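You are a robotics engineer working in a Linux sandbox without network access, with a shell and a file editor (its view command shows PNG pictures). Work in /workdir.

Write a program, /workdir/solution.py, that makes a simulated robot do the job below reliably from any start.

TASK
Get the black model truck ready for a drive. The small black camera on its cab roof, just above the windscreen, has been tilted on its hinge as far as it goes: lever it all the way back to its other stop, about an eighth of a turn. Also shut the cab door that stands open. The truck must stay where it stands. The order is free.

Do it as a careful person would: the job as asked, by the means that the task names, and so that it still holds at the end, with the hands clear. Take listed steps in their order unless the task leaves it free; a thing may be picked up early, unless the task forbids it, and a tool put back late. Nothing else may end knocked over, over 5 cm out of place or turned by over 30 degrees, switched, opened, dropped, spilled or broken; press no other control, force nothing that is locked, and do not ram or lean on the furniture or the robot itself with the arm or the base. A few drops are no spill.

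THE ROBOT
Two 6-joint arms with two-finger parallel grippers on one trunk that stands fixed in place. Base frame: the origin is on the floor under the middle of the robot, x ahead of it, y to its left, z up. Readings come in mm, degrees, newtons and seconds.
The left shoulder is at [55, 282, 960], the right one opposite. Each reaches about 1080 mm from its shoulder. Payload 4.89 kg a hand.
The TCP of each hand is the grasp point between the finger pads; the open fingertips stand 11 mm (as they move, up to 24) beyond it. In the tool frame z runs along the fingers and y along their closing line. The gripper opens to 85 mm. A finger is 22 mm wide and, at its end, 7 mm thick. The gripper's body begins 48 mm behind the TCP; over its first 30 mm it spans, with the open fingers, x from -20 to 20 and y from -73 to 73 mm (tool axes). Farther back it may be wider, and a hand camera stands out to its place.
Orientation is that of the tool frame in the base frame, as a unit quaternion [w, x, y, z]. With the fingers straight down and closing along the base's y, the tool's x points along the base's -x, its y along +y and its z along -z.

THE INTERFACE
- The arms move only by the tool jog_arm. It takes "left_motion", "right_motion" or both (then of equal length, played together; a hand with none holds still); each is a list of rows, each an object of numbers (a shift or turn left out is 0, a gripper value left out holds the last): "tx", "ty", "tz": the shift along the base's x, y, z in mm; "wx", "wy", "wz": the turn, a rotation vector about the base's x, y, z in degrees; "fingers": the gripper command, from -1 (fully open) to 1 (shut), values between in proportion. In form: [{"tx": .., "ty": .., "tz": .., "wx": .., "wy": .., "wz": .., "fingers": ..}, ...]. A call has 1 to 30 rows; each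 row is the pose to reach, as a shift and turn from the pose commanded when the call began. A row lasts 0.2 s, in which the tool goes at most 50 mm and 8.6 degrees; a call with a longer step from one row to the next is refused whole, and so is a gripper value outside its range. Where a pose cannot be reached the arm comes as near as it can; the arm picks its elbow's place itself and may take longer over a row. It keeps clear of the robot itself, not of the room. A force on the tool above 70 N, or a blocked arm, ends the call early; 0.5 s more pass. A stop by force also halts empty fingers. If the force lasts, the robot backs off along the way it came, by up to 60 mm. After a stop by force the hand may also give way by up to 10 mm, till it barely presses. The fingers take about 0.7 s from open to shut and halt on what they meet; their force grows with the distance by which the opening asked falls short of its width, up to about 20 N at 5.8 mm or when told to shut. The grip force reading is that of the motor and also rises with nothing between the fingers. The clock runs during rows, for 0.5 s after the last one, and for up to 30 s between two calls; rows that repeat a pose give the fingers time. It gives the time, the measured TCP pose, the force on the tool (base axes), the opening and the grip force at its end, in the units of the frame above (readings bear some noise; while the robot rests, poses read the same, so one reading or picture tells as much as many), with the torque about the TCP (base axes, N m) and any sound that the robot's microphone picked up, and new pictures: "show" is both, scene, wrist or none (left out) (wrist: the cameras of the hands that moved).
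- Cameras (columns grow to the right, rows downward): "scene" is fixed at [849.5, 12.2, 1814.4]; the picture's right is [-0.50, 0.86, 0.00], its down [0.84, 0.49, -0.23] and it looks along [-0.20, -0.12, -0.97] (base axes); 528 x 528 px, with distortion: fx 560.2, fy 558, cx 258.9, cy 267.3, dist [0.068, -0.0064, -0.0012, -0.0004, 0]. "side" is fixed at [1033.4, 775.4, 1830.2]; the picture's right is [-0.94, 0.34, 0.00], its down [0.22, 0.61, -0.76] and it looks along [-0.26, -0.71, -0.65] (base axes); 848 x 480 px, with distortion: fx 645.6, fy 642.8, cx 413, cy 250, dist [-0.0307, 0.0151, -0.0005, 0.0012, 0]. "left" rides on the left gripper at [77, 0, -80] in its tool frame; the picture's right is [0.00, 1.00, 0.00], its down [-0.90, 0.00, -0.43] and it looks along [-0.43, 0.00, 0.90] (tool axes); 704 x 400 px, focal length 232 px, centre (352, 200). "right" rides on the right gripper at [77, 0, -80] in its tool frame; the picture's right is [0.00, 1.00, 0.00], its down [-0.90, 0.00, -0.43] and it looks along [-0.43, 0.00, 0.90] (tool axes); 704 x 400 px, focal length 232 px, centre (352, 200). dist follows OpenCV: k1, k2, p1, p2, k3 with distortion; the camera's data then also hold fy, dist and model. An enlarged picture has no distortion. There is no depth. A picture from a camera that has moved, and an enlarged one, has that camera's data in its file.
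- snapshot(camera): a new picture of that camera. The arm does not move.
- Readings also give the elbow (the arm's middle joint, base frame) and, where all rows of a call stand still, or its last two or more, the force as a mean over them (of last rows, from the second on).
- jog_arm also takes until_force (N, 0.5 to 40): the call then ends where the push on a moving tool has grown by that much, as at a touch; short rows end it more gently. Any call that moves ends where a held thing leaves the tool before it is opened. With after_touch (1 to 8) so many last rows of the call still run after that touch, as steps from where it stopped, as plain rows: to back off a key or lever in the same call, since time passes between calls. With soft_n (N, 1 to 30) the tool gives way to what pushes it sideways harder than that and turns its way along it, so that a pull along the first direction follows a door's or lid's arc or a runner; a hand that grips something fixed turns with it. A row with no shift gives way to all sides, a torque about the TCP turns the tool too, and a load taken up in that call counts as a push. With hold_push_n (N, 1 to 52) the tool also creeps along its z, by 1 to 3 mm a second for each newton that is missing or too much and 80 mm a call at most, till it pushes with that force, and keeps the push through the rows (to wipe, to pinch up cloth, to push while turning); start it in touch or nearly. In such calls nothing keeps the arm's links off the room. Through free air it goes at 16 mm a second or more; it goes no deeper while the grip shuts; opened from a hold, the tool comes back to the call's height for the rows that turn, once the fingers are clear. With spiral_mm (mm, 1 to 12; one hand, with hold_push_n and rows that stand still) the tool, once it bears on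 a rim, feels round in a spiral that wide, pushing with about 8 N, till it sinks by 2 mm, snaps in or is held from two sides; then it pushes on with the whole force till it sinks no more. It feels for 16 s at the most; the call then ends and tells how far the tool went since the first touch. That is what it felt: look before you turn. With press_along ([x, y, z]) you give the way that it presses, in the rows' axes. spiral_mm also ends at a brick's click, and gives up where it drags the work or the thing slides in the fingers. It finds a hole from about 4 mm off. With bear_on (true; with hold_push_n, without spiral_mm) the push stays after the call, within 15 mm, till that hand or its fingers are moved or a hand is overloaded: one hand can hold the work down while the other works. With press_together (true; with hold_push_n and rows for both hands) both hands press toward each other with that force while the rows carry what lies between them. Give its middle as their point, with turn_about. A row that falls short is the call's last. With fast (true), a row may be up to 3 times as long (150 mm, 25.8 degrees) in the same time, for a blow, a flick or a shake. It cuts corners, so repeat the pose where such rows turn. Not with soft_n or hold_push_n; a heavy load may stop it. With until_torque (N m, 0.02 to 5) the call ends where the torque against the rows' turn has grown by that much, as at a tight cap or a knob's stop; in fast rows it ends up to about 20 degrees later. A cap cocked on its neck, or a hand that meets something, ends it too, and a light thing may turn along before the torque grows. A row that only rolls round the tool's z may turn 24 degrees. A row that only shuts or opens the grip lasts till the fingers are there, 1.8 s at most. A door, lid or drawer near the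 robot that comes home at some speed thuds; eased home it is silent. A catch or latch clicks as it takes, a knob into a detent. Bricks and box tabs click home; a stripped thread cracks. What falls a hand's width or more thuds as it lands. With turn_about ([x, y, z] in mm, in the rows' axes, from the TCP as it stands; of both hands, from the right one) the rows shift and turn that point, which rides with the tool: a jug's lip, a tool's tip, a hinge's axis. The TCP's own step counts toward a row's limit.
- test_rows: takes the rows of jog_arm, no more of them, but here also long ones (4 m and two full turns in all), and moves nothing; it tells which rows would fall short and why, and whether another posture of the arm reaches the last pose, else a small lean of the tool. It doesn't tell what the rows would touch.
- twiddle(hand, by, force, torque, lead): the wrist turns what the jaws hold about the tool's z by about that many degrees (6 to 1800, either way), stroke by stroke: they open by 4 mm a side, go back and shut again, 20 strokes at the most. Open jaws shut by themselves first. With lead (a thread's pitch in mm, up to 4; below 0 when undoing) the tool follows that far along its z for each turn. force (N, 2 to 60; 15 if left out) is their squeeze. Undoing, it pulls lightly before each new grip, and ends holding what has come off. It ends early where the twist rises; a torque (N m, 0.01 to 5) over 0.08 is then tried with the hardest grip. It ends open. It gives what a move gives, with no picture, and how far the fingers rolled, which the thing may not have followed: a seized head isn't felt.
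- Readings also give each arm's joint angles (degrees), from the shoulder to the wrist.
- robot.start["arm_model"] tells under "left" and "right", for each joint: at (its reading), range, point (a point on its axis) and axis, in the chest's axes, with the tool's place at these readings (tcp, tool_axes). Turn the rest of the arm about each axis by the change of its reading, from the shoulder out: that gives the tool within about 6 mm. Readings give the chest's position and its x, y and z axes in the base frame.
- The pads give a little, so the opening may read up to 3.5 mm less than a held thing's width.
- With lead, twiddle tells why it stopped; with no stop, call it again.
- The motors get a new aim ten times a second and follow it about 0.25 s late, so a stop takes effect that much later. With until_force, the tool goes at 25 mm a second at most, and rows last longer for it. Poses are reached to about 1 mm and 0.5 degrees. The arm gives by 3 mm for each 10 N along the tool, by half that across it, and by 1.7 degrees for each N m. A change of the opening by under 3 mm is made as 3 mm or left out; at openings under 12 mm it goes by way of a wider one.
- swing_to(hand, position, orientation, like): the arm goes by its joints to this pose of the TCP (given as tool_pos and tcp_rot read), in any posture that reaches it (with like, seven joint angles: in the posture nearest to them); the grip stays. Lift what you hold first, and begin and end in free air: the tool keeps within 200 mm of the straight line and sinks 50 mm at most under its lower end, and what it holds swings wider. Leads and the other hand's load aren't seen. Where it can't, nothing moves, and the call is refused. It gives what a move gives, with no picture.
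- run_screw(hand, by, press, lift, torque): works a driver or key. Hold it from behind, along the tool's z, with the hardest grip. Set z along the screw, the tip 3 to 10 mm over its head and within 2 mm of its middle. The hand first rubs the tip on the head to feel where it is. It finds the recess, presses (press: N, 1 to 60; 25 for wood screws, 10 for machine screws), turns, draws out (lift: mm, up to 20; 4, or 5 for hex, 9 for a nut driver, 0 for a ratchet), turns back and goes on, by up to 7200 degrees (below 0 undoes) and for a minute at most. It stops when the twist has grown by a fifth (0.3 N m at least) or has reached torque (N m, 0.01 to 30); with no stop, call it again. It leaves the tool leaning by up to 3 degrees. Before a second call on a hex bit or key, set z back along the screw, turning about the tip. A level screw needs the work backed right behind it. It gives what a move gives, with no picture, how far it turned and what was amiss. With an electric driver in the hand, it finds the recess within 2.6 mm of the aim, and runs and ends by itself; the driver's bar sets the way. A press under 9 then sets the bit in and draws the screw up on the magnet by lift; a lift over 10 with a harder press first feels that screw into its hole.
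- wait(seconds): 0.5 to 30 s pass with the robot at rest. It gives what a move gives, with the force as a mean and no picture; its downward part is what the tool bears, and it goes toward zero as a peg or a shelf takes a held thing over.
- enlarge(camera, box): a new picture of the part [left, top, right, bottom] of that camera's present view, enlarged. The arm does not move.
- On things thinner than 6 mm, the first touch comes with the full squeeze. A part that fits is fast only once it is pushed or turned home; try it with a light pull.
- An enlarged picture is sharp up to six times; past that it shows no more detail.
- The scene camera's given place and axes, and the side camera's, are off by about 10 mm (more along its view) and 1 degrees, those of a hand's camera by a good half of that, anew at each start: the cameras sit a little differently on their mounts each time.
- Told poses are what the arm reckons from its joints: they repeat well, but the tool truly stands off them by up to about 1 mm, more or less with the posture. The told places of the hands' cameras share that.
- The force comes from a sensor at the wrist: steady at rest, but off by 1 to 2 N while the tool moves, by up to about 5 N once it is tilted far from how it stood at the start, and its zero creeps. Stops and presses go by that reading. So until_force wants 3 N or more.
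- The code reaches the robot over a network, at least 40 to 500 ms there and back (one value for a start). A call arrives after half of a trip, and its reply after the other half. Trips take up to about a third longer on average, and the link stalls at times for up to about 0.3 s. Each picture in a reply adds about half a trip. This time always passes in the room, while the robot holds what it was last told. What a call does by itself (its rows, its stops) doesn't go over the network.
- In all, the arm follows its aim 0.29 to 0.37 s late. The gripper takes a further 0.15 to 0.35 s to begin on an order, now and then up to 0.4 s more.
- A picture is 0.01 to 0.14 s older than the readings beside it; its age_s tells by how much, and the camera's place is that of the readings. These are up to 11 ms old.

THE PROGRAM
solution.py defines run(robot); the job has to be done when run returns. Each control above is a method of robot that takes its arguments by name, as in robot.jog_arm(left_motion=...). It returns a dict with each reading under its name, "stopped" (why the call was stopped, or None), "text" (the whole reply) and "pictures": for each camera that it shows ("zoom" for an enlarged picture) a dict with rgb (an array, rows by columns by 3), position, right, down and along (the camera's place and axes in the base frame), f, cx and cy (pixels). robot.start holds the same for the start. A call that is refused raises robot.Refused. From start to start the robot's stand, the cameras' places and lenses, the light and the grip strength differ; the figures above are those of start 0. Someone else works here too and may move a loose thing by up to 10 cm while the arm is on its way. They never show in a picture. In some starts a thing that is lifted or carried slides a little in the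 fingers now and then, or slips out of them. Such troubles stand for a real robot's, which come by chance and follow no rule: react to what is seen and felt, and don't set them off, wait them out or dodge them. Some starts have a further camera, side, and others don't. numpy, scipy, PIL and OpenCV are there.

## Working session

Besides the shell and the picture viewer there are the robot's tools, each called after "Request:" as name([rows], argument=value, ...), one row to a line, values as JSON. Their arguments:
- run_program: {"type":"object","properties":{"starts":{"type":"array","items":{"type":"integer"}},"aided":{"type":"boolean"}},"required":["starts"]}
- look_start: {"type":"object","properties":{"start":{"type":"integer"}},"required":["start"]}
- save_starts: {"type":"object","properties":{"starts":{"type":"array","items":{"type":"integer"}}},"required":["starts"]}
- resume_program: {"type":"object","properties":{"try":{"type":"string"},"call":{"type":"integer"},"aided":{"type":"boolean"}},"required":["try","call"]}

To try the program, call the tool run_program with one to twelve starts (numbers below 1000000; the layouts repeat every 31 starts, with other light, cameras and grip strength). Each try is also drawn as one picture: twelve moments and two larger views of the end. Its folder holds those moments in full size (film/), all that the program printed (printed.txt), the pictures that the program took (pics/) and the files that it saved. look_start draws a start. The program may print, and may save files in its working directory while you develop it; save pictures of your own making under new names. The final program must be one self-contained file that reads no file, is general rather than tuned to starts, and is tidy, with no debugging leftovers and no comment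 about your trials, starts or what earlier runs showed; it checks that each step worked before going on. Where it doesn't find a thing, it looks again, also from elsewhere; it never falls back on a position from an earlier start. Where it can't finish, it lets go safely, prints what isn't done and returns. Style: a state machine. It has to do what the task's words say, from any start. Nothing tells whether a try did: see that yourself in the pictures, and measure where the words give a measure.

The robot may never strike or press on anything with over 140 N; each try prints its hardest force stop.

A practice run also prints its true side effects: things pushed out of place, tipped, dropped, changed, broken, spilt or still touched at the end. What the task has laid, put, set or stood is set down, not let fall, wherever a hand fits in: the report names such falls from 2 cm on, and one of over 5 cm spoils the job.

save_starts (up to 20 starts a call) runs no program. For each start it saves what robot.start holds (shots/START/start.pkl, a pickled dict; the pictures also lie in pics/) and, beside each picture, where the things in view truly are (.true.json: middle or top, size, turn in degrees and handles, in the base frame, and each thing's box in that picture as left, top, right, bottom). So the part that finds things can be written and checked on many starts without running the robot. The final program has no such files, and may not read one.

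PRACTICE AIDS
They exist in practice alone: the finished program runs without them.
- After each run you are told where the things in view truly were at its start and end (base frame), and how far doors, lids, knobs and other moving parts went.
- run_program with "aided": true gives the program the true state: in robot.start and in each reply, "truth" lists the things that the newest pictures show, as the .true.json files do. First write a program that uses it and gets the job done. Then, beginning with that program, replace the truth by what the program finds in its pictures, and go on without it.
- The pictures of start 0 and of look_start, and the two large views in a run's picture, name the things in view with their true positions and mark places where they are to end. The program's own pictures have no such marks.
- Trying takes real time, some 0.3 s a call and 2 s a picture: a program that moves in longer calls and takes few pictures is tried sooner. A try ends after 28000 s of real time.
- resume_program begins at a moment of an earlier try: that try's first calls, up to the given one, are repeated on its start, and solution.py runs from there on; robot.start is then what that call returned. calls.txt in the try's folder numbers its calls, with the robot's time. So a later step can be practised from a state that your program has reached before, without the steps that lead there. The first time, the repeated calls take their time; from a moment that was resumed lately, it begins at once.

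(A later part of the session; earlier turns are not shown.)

View /workdir/m_scene.png

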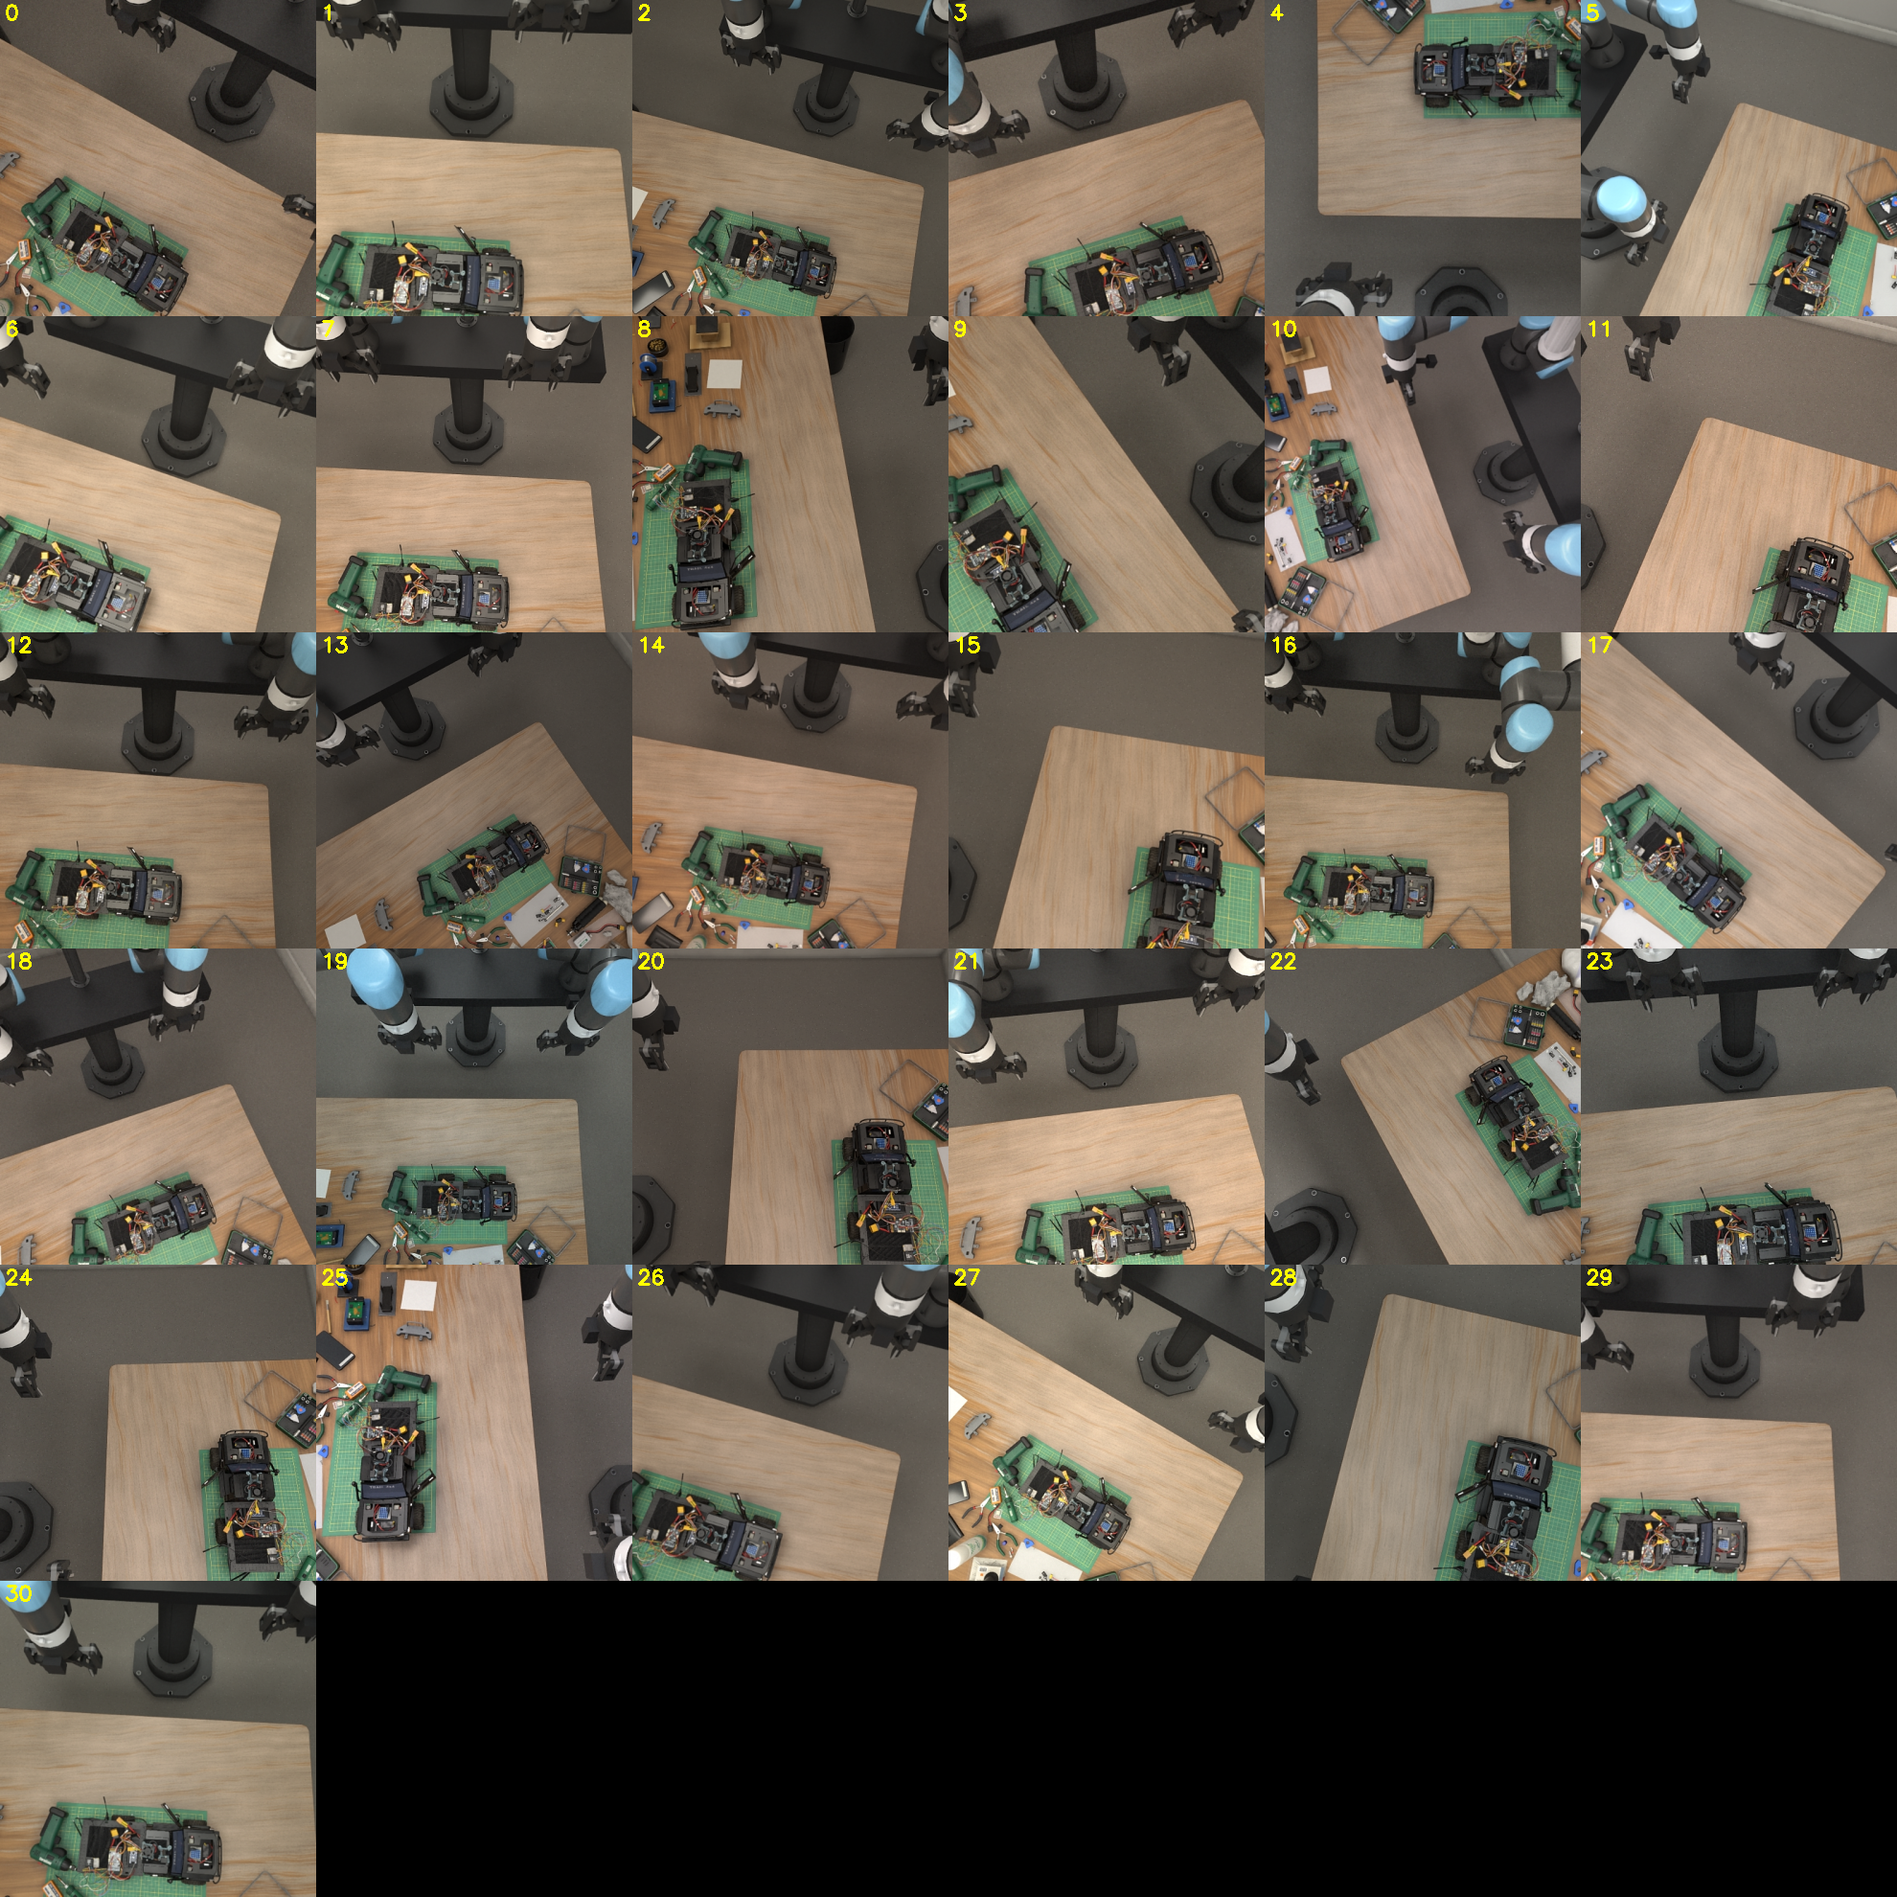

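```bash
cd /workdir; cat > solution.py <<'E'
import numpy as np, pickle
from scipy.spatial.transform import Rotation as Rot
def run(robot):
    r=robot.enlarge(camera='scene',box=[170,400,270,500])
    r=robot.enlarge(camera='scene',box=[60,280,330,528])
    r=robot.enlarge(camera='side',box=[260,310,360,390])
    r=robot.enlarge(camera='side',box=[240,280,400,470])
    for rows in ([dict(tx=293,ty=-270,tz=0)],[dict(tx=343,ty=-220,tz=-100)],[dict(tx=343,ty=-220,tz=-140)],[dict(tx=343,ty=-220,tz=-140,wy=-30)]):
        print(rows, robot.test_rows(left_motion=rows)['text'])
    print(robot.start['truth'])
E
```

```text
(no output)
```

Request:
run_program(starts=[0], aided=true)

```text
start 0: the program ran to its end; ended at 3 s after 8 calls; force stops 0; side effects: none; picture: runs/003_start0/film.png
truly, at the start (base frame, mm): truck camera middle [951.0, -8.0, 938.0], turned to 48.0 degrees (shut 0.0, open 48.0); cab door middle [859.0, 4.0, 862.0], turned to 50.0 degrees (shut 0.0, open 65.0); front wheel middle [882.0, 72.0, 796.0], turned to 0.0 degrees (shut 0.0, open 360.0)
truly, at the end (base frame, mm): truck camera middle [951.0, -8.0, 938.0], turned to 48.0 degrees (shut 0.0, open 48.0); cab door middle [859.0, 4.0, 862.0], turned to 50.0 degrees (shut 0.0, open 65.0); front wheel middle [882.0, 72.0, 796.0], turned to 0.0 degrees (shut 0.0, open 360.0)
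truly, parts that move: truck camera turns from 0 (shut) to 48 (open) degrees: 48 at the start, 48 to 48 on the way, 48 at the end; cab door turns from 0 (shut) to 65 (open) degrees: 50 at the start, 50 to 50 on the way, 50 at the end; front wheel turns from 0 (shut) to 360 (open) degrees: 0 at the start, 0 to 0 on the way, 0 at the end
[{'tx': 293, 'ty': -270, 'tz': 0}] left hand would fall short: row 1 (row 1: joint 3 at its end (1 is at the shoulder); short by 151.0 mm and 0.0 degrees; no clear posture reaches the last pose from here)
[{'tx': 343, 'ty': -220, 'tz': -100}] left hand would fall short: row 1 (row 1: joint 3 at its end (1 is at the shoulder); short by 148.0 mm and 0.0 degrees; no clear posture reaches the last pose from here)
[{'tx': 343, 'ty': -220, 'tz': -140}] left hand would fall short: row 1 (row 1: joint 3 at its end (1 is at the shoulder); short by 140.0 mm and 0.0 degrees; no clear posture reaches the last pose from here)
[{'tx': 343, 'ty': -220, 'tz': -140, 'wy': -30}] every row is in reach
[{'name': 'truck camera', 'centre': [951.0, -8.0, 938.0], 'handles': [[951.0, -4.0, 942.0]], 'moves': 'turns', 'axis': [1.0, 0.0, 0.0], 'pivot': [951.0, -9.0, 935.0], 'now': 48.0, 'shut_open': [0.0, 48.0]}, {'name': 'cab door', 'centre': [859.0, 4.0, 862.0], 'handles': [[839.0, -10.0, 867.0]], 'moves': 'turns', 'axis': [0.0, 0.0, -1.0], 'pivot': [888.0, 32.0, 850.0], 'now': 50.0, 'shut_open': [0.0, 65.0]}, {'name': 'front wheel', 'centre': [882.0, 72.0, 796.0], 'moves': 'turns', 'axis': [-1.0, 0.0, 0.0], 'pivot': [882.0, 72.0, 796.0], 'now': 0.0, 'shut_open': [0.0, 360.0]}]
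```

```bash
cd /workdir; ls -R runs/003_start0; cat runs/003_start0/calls.txt; cat runs/003_start0/pics/*zoom*.json; python - <<'E'
import cv2,glob,numpy as np
fs=sorted(glob.glob('/workdir/runs/003_start0/pics/*zoom*.png'))
print([(f,cv2.imread(f).shape) for f in fs])
E
```

```text
runs/003_start0:
calls.txt
film
film.png
pics
printed.txt
solution.py

runs/003_start0/film:
00_0s.png
01_0s.png
02_0s.png
03_0s.png
04_0s.png
05_0s.png
06_3s.png
07_3s.png
08_3s.png
09_3s.png
10_3s.png
11_3s.png

runs/003_start0/pics:
000_left.json
000_left.png
000_right.json
000_right.png
000_scene.json
000_scene.png
000_side.json
000_side.png
001_zoom.json
001_zoom.png
002_zoom.json
002_zoom.png
003_zoom.json
003_zoom.png
004_zoom.json
004_zoom.png
1 0.2 s enlarge
2 0.7 s enlarge
3 1.1 s enlarge
4 1.6 s enlarge
5 2.0 s test_rows
6 2.3 s test_rows
7 2.6 s test_rows
8 3.0 s test_rows
{"position": [849.5, 12.2, 1814.4], "right": [-0.5036, 0.8639, 0.0], "down": [0.8411, 0.4903, -0.2286], "along": [-0.1975, -0.1151, -0.9735], "f": 2973.0, "cx": 469.1, "cy": -701.8, "age_s": 0.077}{"position": [849.5, 12.2, 1814.4], "right": [-0.5036, 0.8639, 0.0], "down": [0.8411, 0.4903, -0.2286], "along": [-0.1975, -0.1151, -0.9735], "f": 1102.6, "cx": 388.0, "cy": 2.3, "age_s": 0.068}{"position": [1033.4, 775.4, 1830.2], "right": [-0.9403, 0.3403, 0.0], "down": [0.222, 0.6133, -0.758], "along": [-0.258, -0.7128, -0.6522], "f": 3843.3, "cx": 1039.1, "cy": -358.9, "age_s": 0.096}{"position": [1033.4, 775.4, 1830.2], "right": [-0.9403, 0.3403, 0.0], "down": [0.222, 0.6133, -0.758], "along": [-0.258, -0.7128, -0.6522], "f": 1617.9, "cx": 658.5, "cy": -75.6, "age_s": 0.077}[('/workdir/runs/003_start0/pics/001_zoom.png', (528, 528, 3)), ('/workdir/runs/003_start0/pics/002_zoom.png', (528, 528, 3)), ('/workdir/runs/003_start0/pics/003_zoom.png',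 (482, 848, 3)), ('/workdir/runs/003_start0/pics/004_zoom.png', (482, 848, 3))]
```

View /workdir/runs/003_start0/pics/001_zoom.png

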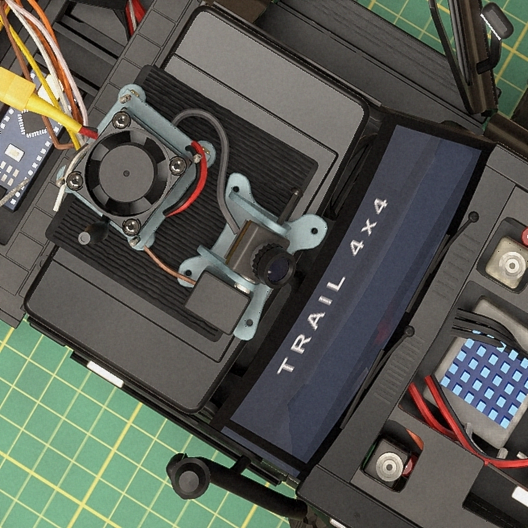

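View /workdir/runs/003_start0/pics/002_zoom.png

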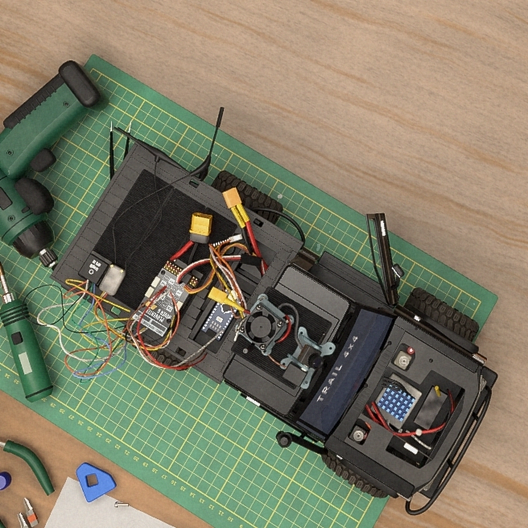

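View /workdir/runs/003_start0/pics/003_zoom.png

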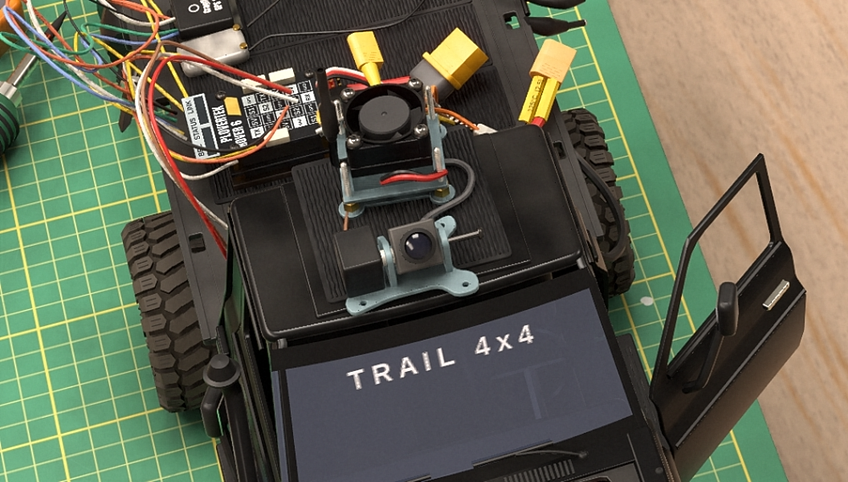

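View /workdir/runs/003_start0/pics/004_zoom.png

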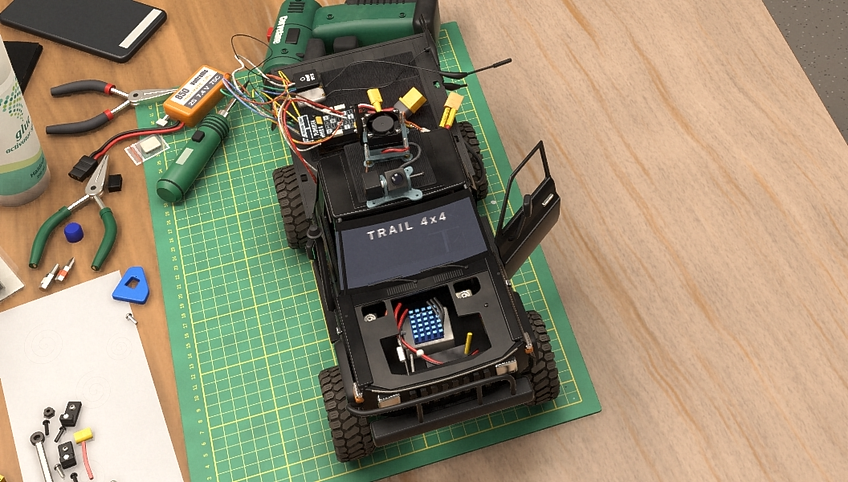

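View /workdir/runs/003_start0/film.png

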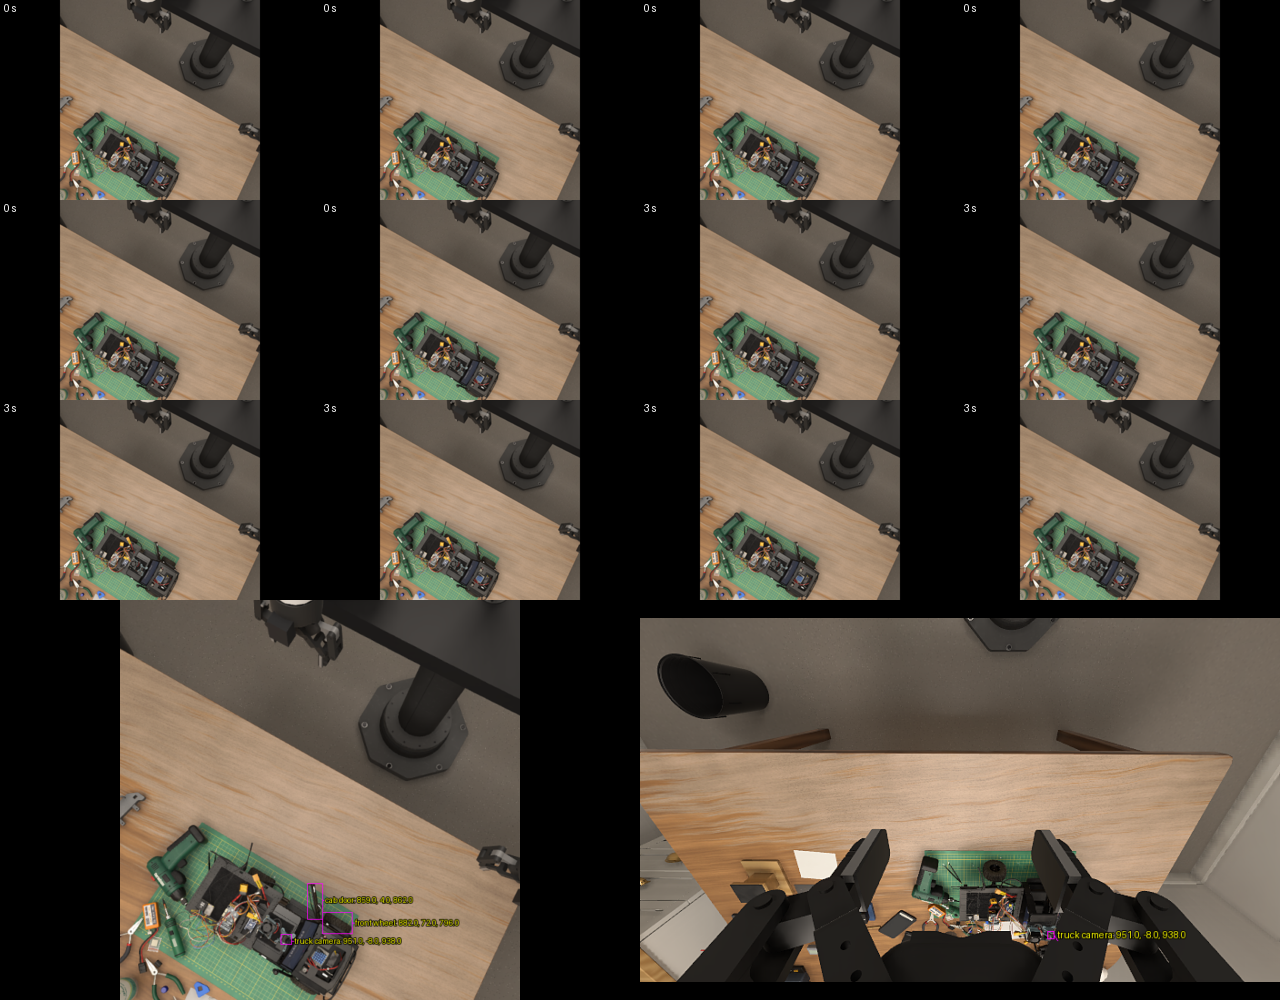

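```bash
mkdir -p /workdir/dev; cd /workdir; cat > dev/lib.py <<'E'
import numpy as np, pickle, math, cv2
from scipy.spatial.transform import Rotation as Rot
def unit(v):
    v=np.asarray(v,float); return v/np.linalg.norm(v)
def frame(z,xhint):
    z=unit(z); x=unit(np.asarray(xhint,float)-z*np.dot(xhint,z)); return np.column_stack([x,np.cross(z,x),z])
def quat(R):
    q=Rot.from_matrix(R).as_quat(); return [float(q[3]),float(q[0]),float(q[1]),float(q[2])]
def mat(q): return Rot.from_quat([q[1],q[2],q[3],q[0]]).as_matrix()
CAM_P=np.array([77,0,-80.]); CAM_R=np.column_stack([[0,1,0],unit([-0.903,0,-0.4296]),unit([-0.4296,0,0.903])])
def project(pic,P):
    d=np.asarray(P,float)-np.array(pic['position']); z=d@np.array(pic['along'])
    return np.stack([pic['cx']+pic['f']*(d@np.array(pic['right']))/z,pic['cy']+pic['f']*(d@np.array(pic['down']))/z],-1)
class Arm:
    def __init__(s,robot,hand):
        s.r=robot; s.h=hand; s.last=robot.start
        s.p=np.array(robot.start[hand+'_tool_pos'],float); s.R=mat(robot.start[hand+'_tcp_rot'])
    def meas(s): return np.array(s.last[s.h+'_tool_pos'],float), mat(s.last[s.h+'_tcp_rot'])
    def force(s): return np.array(s.last[s.h+'_contact_force'],float)
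    def rows(s,p,R,step=40,turn=7.5,fingers=None):
        d=np.asarray(p,float)-s.p; w=np.degrees(Rot.from_matrix(R@s.R.T).as_rotvec())
        n=max(1,int(math.ceil(max(np.linalg.norm(d)/step,np.linalg.norm(w)/turn))))
        return d,w,n
    def row(s,d,w,fingers=None):
        r=dict(tx=float(d[0]),ty=float(d[1]),tz=float(d[2]),wx=float(w[0]),wy=float(w[1]),wz=float(w[2]))
        if fingers is not None: r['fingers']=fingers
        return r
    def test(s,p,R):
        d,w,n=s.rows(p,R); n=min(n,30)
        return s.r.test_rows(**{s.h+'_motion':[s.row(d*k/n,w*k/n) for k in range(1,n+1)]})['text']
    def go(s,p,R=None,step=40,fingers=None,**kw):
        R=s.R if R is None else R
        while True:
            d,w,n=s.rows(p,R,step); m=min(n,30)
            s.last=s.r.jog_arm(**{s.h+'_motion':[s.row(d*k/n,w*k/n,fingers) for k in range(1,m+1)]},**kw)
            if s.last['stopped']:
                print('STOP',s.last['stopped']); s.p,s.R=s.meas(); return s.last
            s.p=s.p+d*m/n; s.R=Rot.from_rotvec(np.radians(w*m/n)).as_matrix()@s.R
            if m==n: return s.last
    def swing(s,p,R,**kw):
        s.last=s.r.swing_to(hand=s.h,position=[float(v) for v in p],orientation=quat(R),**kw); s.p=np.array(p,float); s.R=R; return s.last
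    def cam(s):
        p,R=s.meas(); C=R@CAM_R
        return dict(position=p+R@CAM_P,right=C[:,0],down=C[:,1],along=C[:,2],f=232.3,cx=352.,cy=200.)
    def zoom(s,P,k=6):
        u,v=project(s.cam(),P); w,h=704/k,400/k
        l=int(round(np.clip(u-w/2,0,704-w))); t=int(round(np.clip(v-h/2,0,400-h)))
        return s.r.enlarge(camera=s.h,box=[l,t,int(l+w),int(t+h)])
    def say(s,tag=''):
        p,R=s.meas(); print(tag,'p',p,'err',np.round(p-s.p,1),'rot',round(np.degrees(Rot.from_matrix(R@s.R.T).magnitude()),1),'F',s.force(),'J',s.last[s.h+'_joint angles'],'w',s.last[s.h+'_grip_width'])
def truth(rep,name):
    for t in rep.get('truth',[]):
        if t['name']==name: return t
E
cat dev/lib.py > solution.py; cat >> solution.py <<'E'
def dirn(az,el):
    az,el=np.radians([az,el]); return np.array([np.cos(el)*np.cos(az),np.cos(el)*np.sin(az),-np.sin(el)])
def run(robot):
    piv=np.array(truth(robot.start,'truck camera')['pivot'])
    a=Arm(robot,'left')
    # camera-under poses; place the hand camera at a distance, looking at the pivot with a bias
    for az,el,dist,bias in [(0,60,260,25),(0,35,200,20),(0,15,170,20),(-30,30,170,20),(-60,35,190,20),(-85,30,190,20),(20,35,190,20)]:
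        look=dirn(az,el); cp=piv-look*dist
        R=frame(dirn(az,el-bias+25.4),[0,0,-1]) if el-bias+25.4<89 else None
        p=cp-R@CAM_P
        t=a.test(p,R); print(az,el,np.round(p),t)
        if 'every row' not in t: continue
        a.go(p,R,show='wrist'); a.say()
        a.zoom(piv,6); 
E
python - <<'E'
import sys; sys.path.insert(0,'/workdir')
from solution import *
piv=np.array([951,-9,935.])
for az,el,dist,bias in [(0,60,260,25),(0,35,200,20),(0,15,170,20),(-30,30,170,20),(-60,35,190,20),(-85,30,190,20),(20,35,190,20)]:
    look=dirn(az,el); cp=piv-look*dist
    R=frame(dirn(az,el-bias+25.4),[0,0,-1]); p=cp-R@CAM_P
    print(az,el,np.round(cp),np.round(p),np.round(R[:,2],2))
E
```

```text
0 60 [ 821.   -9. 1160.] [ 927.   -9. 1129.] [ 0.49  0.   -0.87]
0 35 [ 787.   -9. 1050.] [ 898.   -9. 1057.] [ 0.76  0.   -0.65]
0 15 [787.  -9. 979.] [ 889.   -9. 1023.] [ 0.94  0.   -0.35]
-30 30 [ 824.   65. 1020.] [ 919.   10. 1036.] [ 0.71 -0.41 -0.58]
-60 35 [ 873.  126. 1044.] [ 929.   30. 1051.] [ 0.38 -0.66 -0.65]
-85 30 [ 937.  155. 1030.] [ 946.   46. 1046.] [ 0.07 -0.81 -0.58]
20 35 [ 805.  -62. 1044.] [ 909.  -24. 1051.] [ 0.72  0.26 -0.65]
```

Request:
run_program(starts=[0], aided=true)

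```text
start 0: the program ran to its end; ended at 22 s after 19 calls; force stops 0; side effects: none; picture: runs/004_start0/film.png
truly, at the start (base frame, mm): truck camera middle [951.0, -8.0, 938.0], turned to 48.0 degrees (shut 0.0, open 48.0); cab door middle [859.0, 4.0, 862.0], turned to 50.0 degrees (shut 0.0, open 65.0); front wheel middle [882.0, 72.0, 796.0], turned to 0.0 degrees (shut 0.0, open 360.0)
truly, at the end (base frame, mm): truck camera middle [951.0, -8.0, 938.0], turned to 48.0 degrees (shut 0.0, open 48.0); cab door middle [859.0, 4.0, 862.0], turned to 50.0 degrees (shut 0.0, open 65.0); video aerial middle [967.0, -52.0, 961.0], turned to 0.0 degrees (shut -50.0, open 50.0); cooling fan middle [950.0, -53.0, 946.0], turned to 0.0 degrees (shut 0.0, open 360.0); video lead middle [949.0, -89.0, 935.0], turned to 0.0 degrees (shut -50.0, open 50.0); video loom middle [937.0, -101.0, 898.0], turned to -0.0 degrees (shut -25.0, open 25.0); jumper wires middle [1003.0, -117.0, 895.0], turned to -0.0 degrees (shut -50.0, open 50.0); model truck middle [942.0, -61.0, 867.0], turned -90.0 degrees; motor lead middle [897.0, -115.0, 863.0], turned to -0.0 degrees (shut 0.0, open 60.0); cab door middle [1011.0, -8.0, 862.0], turned to 0.0 degrees (shut 0.0, open 65.0); battery socket middle [921.0, -143.0, 869.0], turned to 0.0 degrees (shut -25.0, open 0.0); receiver wires middle [1011.0, -153.0, 878.0], turned to -0.0 degrees (shut -30.0, open 30.0); radio aerial middle [872.0, -177.0, 859.0], turned to 0.6 degrees (shut -45.0, open 3.0); looped wires middle [1029.0, -174.0, 895.0], turned to -0.0 degrees (shut -50.0, open 50.0); front wheel middle [882.0, 72.0, 796.0], turned to 0.0 degrees (shut 0.0, open 360.0); rear wheel middle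 [881.0, -132.0, 796.0], turned to 0.0 degrees (shut 0.0, open 360.0)
truly, parts that move: truck camera turns from 0 (shut) to 48 (open) degrees: 48 at the start, 48 to 48 on the way, 48 at the end; cab door turns from 0 (shut) to 65 (open) degrees: 50 at the start, 50 to 50 on the way, 50 at the end; front wheel turns from 0 (shut) to 360 (open) degrees: 0 at the start, 0 to 0 on the way, 0 at the end; cab door turns from 0 (shut) to 65 (open) degrees: 50 at the start, 50 to 50 on the way, 50 at the end; video aerial turns from -50 (shut) to 50 (open) degrees: 0 at the start, 0 to 0 on the way, 0 at the end; cooling fan turns from 0 (shut) to 360 (open) degrees: 0 at the start, 0 to 0 on the way, 0 at the end; video lead turns from -50 (shut) to 50 (open) degrees: 0 at the start, 0 to 0 on the way, 0 at the end; video loom turns from -25 (shut) to 25 (open) degrees: -0 at the start, -0 to -0 on the way, -0 at the end
0 60 [ 927.   -9. 1129.] left hand would fall short: row 10 (row 10: joint 3 at its end (1 is at the shoulder); short by 21.0 mm and 1.0 degrees; no clear posture reaches the last pose from here; it does with the tool turned by [0.0, -30.0, 0.0] degrees about the base axes)
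0 35 [ 898.   -9. 1057.] every row is in reach
 p [ 898.1   -8.1 1056.8] err [0.1 0.9 0.3] rot 0.3 F [-1.  -0.7  2.1] J [23.4, 49.3, 0.0, 54.9, 151.2, 107.7, 15.9] w 85.3
0 15 [ 889.   -9. 1023.] every row is in reach
 p [ 887.7   -9.3 1022.9] err [-0.9 -0.3 -0.4] rot 0.2 F [ 0.3 -0.2  2.3] J [25.1, 54.5, 0.0, 64.7, 186.7, 113.4, 9.4] w 85.3
-30 30 [ 919.   10. 1036.] every row is in reach
 p [ 918.7   10.3 1035.7] err [ 0.1  0.6 -0.7] rot 0.3 F [ 0.4 -0.7  1.3] J [14.1, 48.7, 0.0, 63.0, 165.3, 77.0, -9.2] w 85.3
-60 35 [ 929.   30. 1051.] every row is in reach
 p [ 928.6   30.1 1050.9] err [0.  0.3 0.1] rot 0.2 F [ 2.1 -0.6  1.1] J [7.0, 51.4, 0.0, 49.7, 136.4, 52.4, -40.5] w 85.3
-85 30 [ 946.   46. 1046.] every row is in reach
 p [ 945.7   45.5 1045.8] err [-0.5 -0.  -0.6] rot 0.3 F [2.3 0.4 0.2] J [2.9, 65.4, 0.0, 20.1, 96.8, 36.3, -76.3] w 85.3
20 35 [ 909.  -24. 1051.] every row is in reach
 p [ 908.5  -24.3 1050.3] err [-0.4  0.  -0.5] rot 0.3 F [-0.7 -0.2  1.1] J [27.8, 59.0, 0.0, 35.8, 133.1, 124.2, 35.7] w 85.3
```

```bash
cd /workdir; ls runs/004_start0/pics; cat > dev/mont.py <<'E'
import cv2,glob,numpy as np,sys,os
def mont(fs,out,n=2,scale=1.0,gamma=0.7):
    ims=[]
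    for f in fs:
        im=cv2.imread(f) if isinstance(f,str) else f
        im=(255*(im/255.)**gamma).astype(np.uint8)
        im=cv2.resize(im,None,fx=scale,fy=scale,interpolation=cv2.INTER_AREA if scale<1 else cv2.INTER_CUBIC)
        if isinstance(f,str): cv2.putText(im,os.path.basename(f)[:-4],(5,15),0,0.5,(0,255,255),1)
        ims.append(im)
    H=max(i.shape[0] for i in ims); W=max(i.shape[1] for i in ims)
    ims=[cv2.copyMakeBorder(i,0,H-i.shape[0],0,W-i.shape[1],0) for i in ims]
    while len(ims)%n: ims.append(np.zeros_like(ims[0]))
    cv2.imwrite(out,np.vstack([np.hstack(ims[i:i+n]) for i in range(0,len(ims),n)]))
if __name__=='__main__':
    mont(sys.argv[4:],sys.argv[1],int(sys.argv[2]),float(sys.argv[3]))
E
python dev/mont.py m1.png 2 1 runs/004_start0/pics/*zoom.png;  python dev/mont.py m2.png 2 1 $(ls runs/004_start0/pics/*left.png | tail -n +2)
```

```text
000_left.json
000_left.png
000_right.json
000_right.png
000_scene.json
000_scene.png
000_side.json
000_side.png
003_left.json
003_left.png
004_zoom.json
004_zoom.png
007_left.json
007_left.png
008_zoom.json
008_zoom.png
010_left.json
010_left.png
012_zoom.json
012_zoom.png
014_left.json
014_left.png
015_zoom.json
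015_zoom.png
017_left.json
017_left.png
019_zoom.json
019_zoom.png
021_left.json
021_left.png
022_zoom.json
022_zoom.png
```

View /workdir/m1.png

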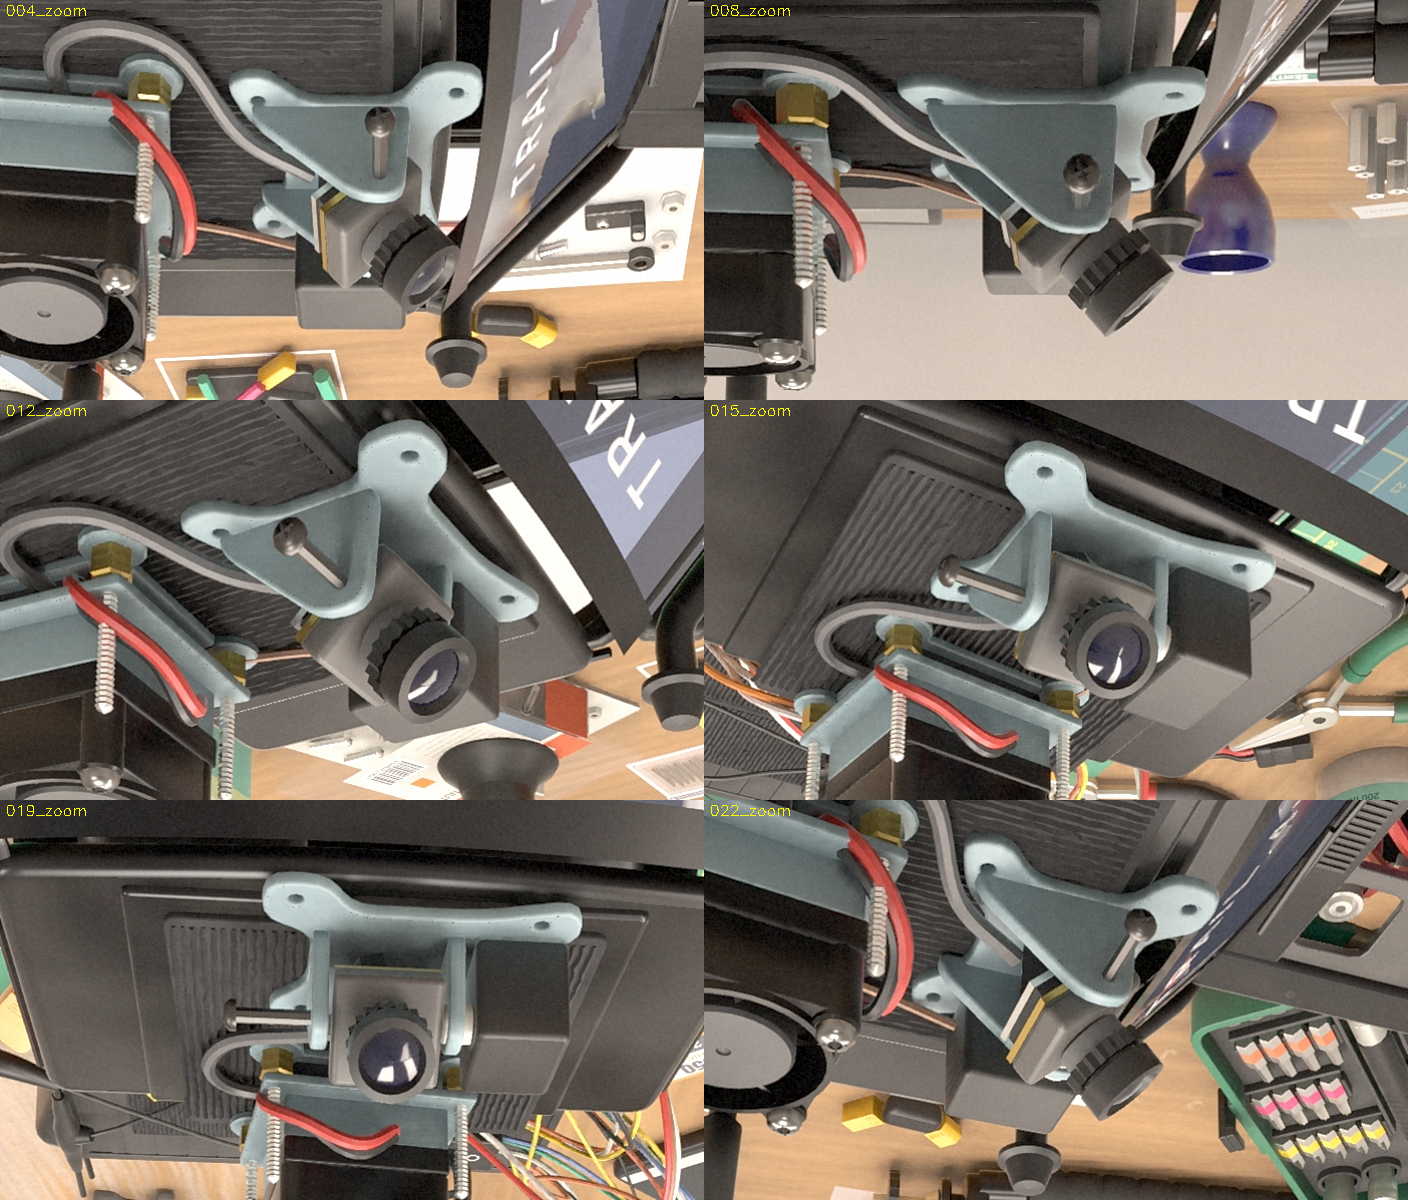

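View /workdir/m2.png

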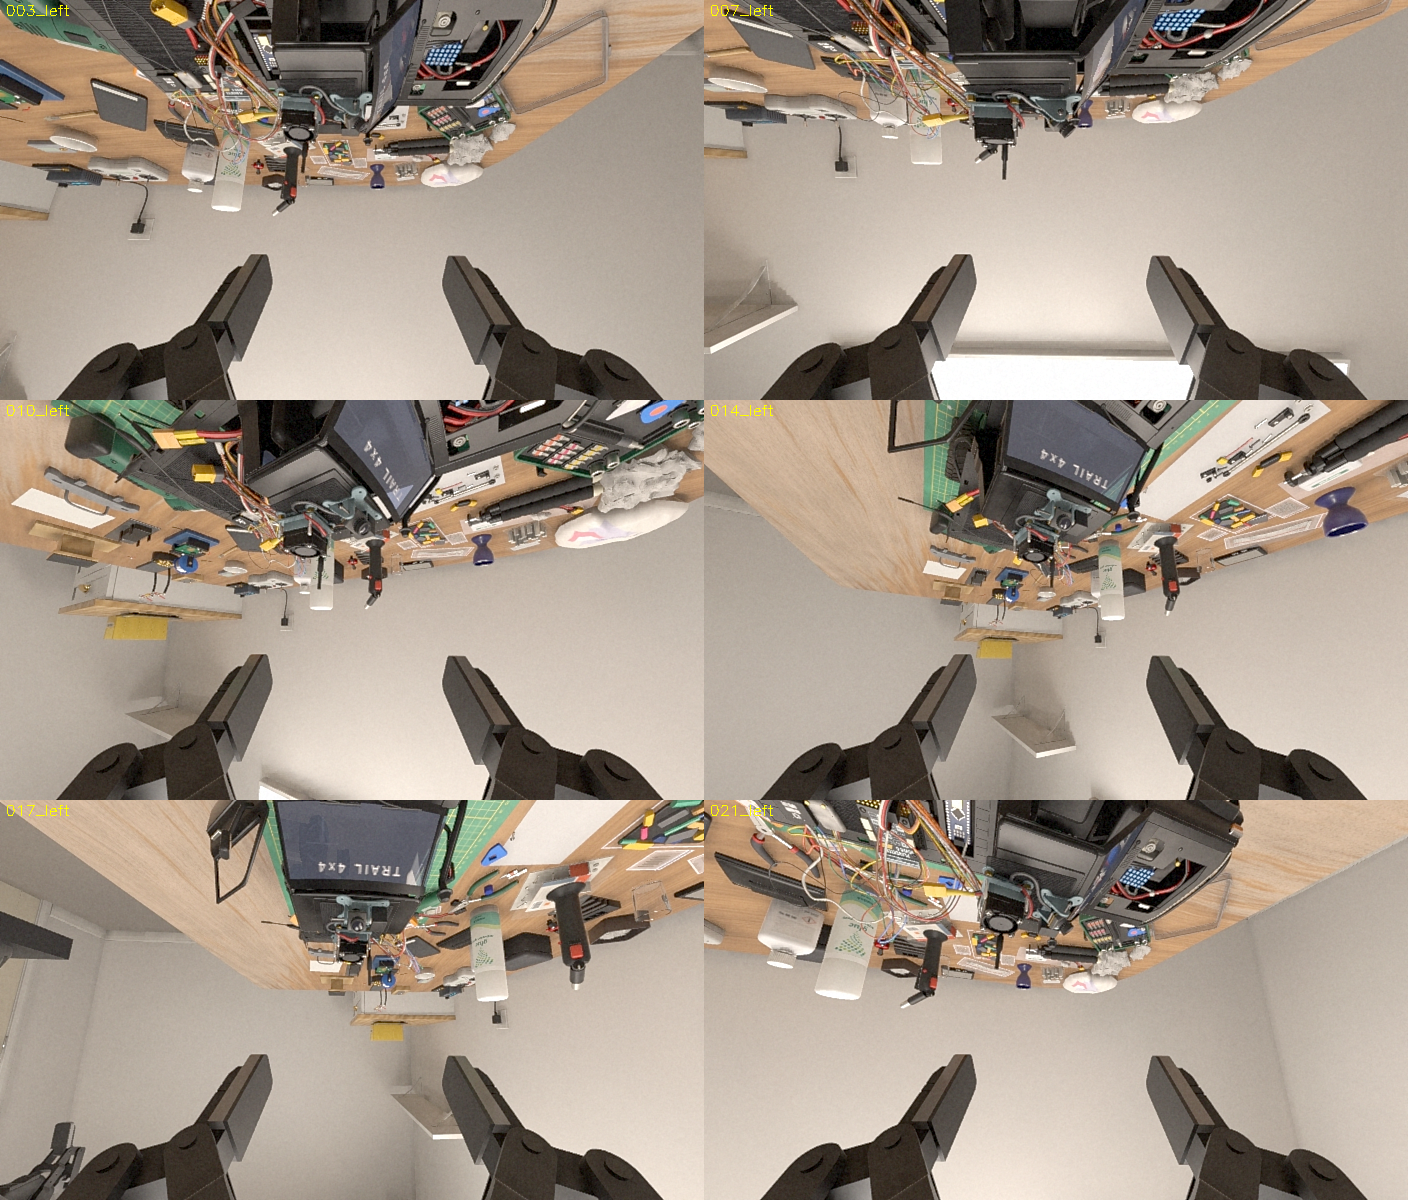

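```bash
cd /workdir; cat > dev/geo.py <<'E'
import numpy as np, cv2, json, glob, os, itertools
from scipy.spatial.transform import Rotation as Rot
from scipy.optimize import least_squares
def load(f):
    p=json.load(open(f[:-4]+'.json')); p['rgb']=cv2.imread(f)[:,:,::-1].copy(); p['name']=os.path.basename(f)[:-4]
    C=np.column_stack([p['right'],p['down'],p['along']]); u,_,vt=np.linalg.svd(C); p['C']=u@vt; p['P']=np.array(p['position'],float)
    return p
def corr(p,h):
    return p['P']+p['C']@h[:3], p['C']@Rot.from_rotvec(np.radians(h[3:6])).as_matrix()
def rays(p,uv,h):
    o,C=corr(p,h); uv=np.asarray(uv,float).reshape(-1,2)
    d=np.column_stack([(uv[:,0]-p['cx'])/p['f'],(uv[:,1]-p['cy'])/p['f'],np.ones(len(uv))])@C.T
    return o,d/np.linalg.norm(d,axis=1,keepdims=True)
def proj(p,X,h):
    o,C=corr(p,h); c=(np.asarray(X,float)-o)@C
    return np.stack([p['cx']+p['f']*c[...,0]/c[...,2],p['cy']+p['f']*c[...,1]/c[...,2]],-1)
def tri(obs,h):
    A=np.zeros((3,3)); b=np.zeros(3)
    for p,uv in obs:
        o,d=rays(p,uv,h); M=np.eye(3)-np.outer(d[0],d[0]); A+=M; b+=M@o
    return np.linalg.solve(A,b)
E
cat > dev/ba1.py <<'E'
from geo import *
fs=sorted(glob.glob('/workdir/runs/004_start0/pics/*zoom.png'))
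Z=[load(f) for f in fs]
W=[load(f) for f in sorted(glob.glob('/workdir/runs/004_start0/pics/*left.png'))]
sift=cv2.SIFT_create(contrastThreshold=0.02)
for p in Z+W:
    g=cv2.cvtColor(p['rgb'],cv2.COLOR_RGB2GRAY); g=(255*(g/255.)**0.6).astype(np.uint8)
    p['k'],p['d']=sift.detectAndCompute(g,None); p['uv']=np.array([k.pt for k in p['k']])
pairs=[]
for S in (Z,W):
  for a,b in itertools.combinations(S,2):
    m=[x for x,y in cv2.BFMatcher().knnMatch(a['d'],b['d'],k=2) if x.distance<0.7*y.distance]
    ua=a['uv'][[x.queryIdx for x in m]]; ub=b['uv'][[x.trainIdx for x in m]]
    if len(m)==0: continue
    ok=np.linalg.norm(ua-ub,axis=1)>3
    print(a['name'],b['name'],ok.sum()); pairs.append((a,b,ua[ok],ub[ok]))
def res(h):
    r=[]
    for a,b,ua,ub in pairs:
        oa,da=rays(a,ua,h); ob,db=rays(b,ub,h); t=(ob-oa); t/=np.linalg.norm(t)
        na=np.cross(t,da); nb=np.cross(t,db); e=np.sum(na*db,1)/np.sqrt(np.sum(na**2,1)+np.sum(nb**2,1))
        r.append(e*300)
    return np.concatenate(r)
h=np.zeros(6)
for sc in (5,2,0.7):
    h=least_squares(res,h,loss='cauchy',f_scale=sc).x; r=res(h); print(np.round(h,2),np.median(abs(r)),(abs(r)<1).sum(),len(r))
np.save('/workdir/dev/h0.npy',h)
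E
cd dev; python ba1.py | tail -5
python - <<'E'
import cv2,glob,numpy as np
for f in sorted(glob.glob('/workdir/runs/004_start0/pics/*zoom.png')):
    im=cv2.imread(f); print(im.shape)
E
```

```text
014_left 021_left 16
017_left 021_left 41
[-3.41 -6.7   2.51  0.06 -0.51 -0.29] 3.155968029557807 517 1227
[-1.2  -5.04  2.91 -0.12 -0.77 -0.27] 3.236242819930007 531 1227
[-0.65 -3.96  2.99 -0.16 -0.88 -0.24] 3.3236782741894517 531 1227
(400, 704, 3)
(400, 704, 3)
(400, 704, 3)
(400, 704, 3)
(400, 704, 3)
(400, 704, 3)
```

```bash
cd /workdir/dev; cat > grid.py <<'E'
import cv2,numpy as np,sys
def gridview(f,box,k,out=None,gamma=0.6):
    im=cv2.imread(f) if isinstance(f,str) else f
    l,t,r,b=box; c=im[t:b,l:r]; c=(255*(c/255.)**gamma).astype(np.uint8)
    c=cv2.resize(c,None,fx=k,fy=k,interpolation=cv2.INTER_CUBIC)
    for x in range((l//20+1)*20,r,20):
        X=int((x-l+0.5)*k); cv2.line(c,(X,0),(X,8),(0,255,255),1); cv2.putText(c,str(x),(X-12,20),0,0.35,(0,255,255),1)
        for y in range((t//20+1)*20,b,20):
            Y=int((y-t+0.5)*k); cv2.circle(c,(X,Y),1,(0,255,0),-1)
    for y in range((t//20+1)*20,b,20):
        Y=int((y-t+0.5)*k); cv2.putText(c,str(y),(2,Y+4),0,0.35,(0,255,255),1)
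    if out: cv2.imwrite(out,c)
    return c
E
python - <<'E'
from grid import *
d='/workdir/runs/004_start0/pics/'
a=gridview(d+'008_zoom.png',(180,50,520,350),2.5); b=gridview(d+'019_zoom.png',(210,50,600,350),2.5)
c=gridview(d+'004_zoom.png',(210,50,550,350),2.5); e=gridview(d+'012_zoom.png',(170,10,560,340),2.5)[:750]
cv2.imwrite('/workdir/m1.png',np.vstack([np.hstack([a,b]),np.hstack([c,e])]))
E
```

```text
(no output)
```

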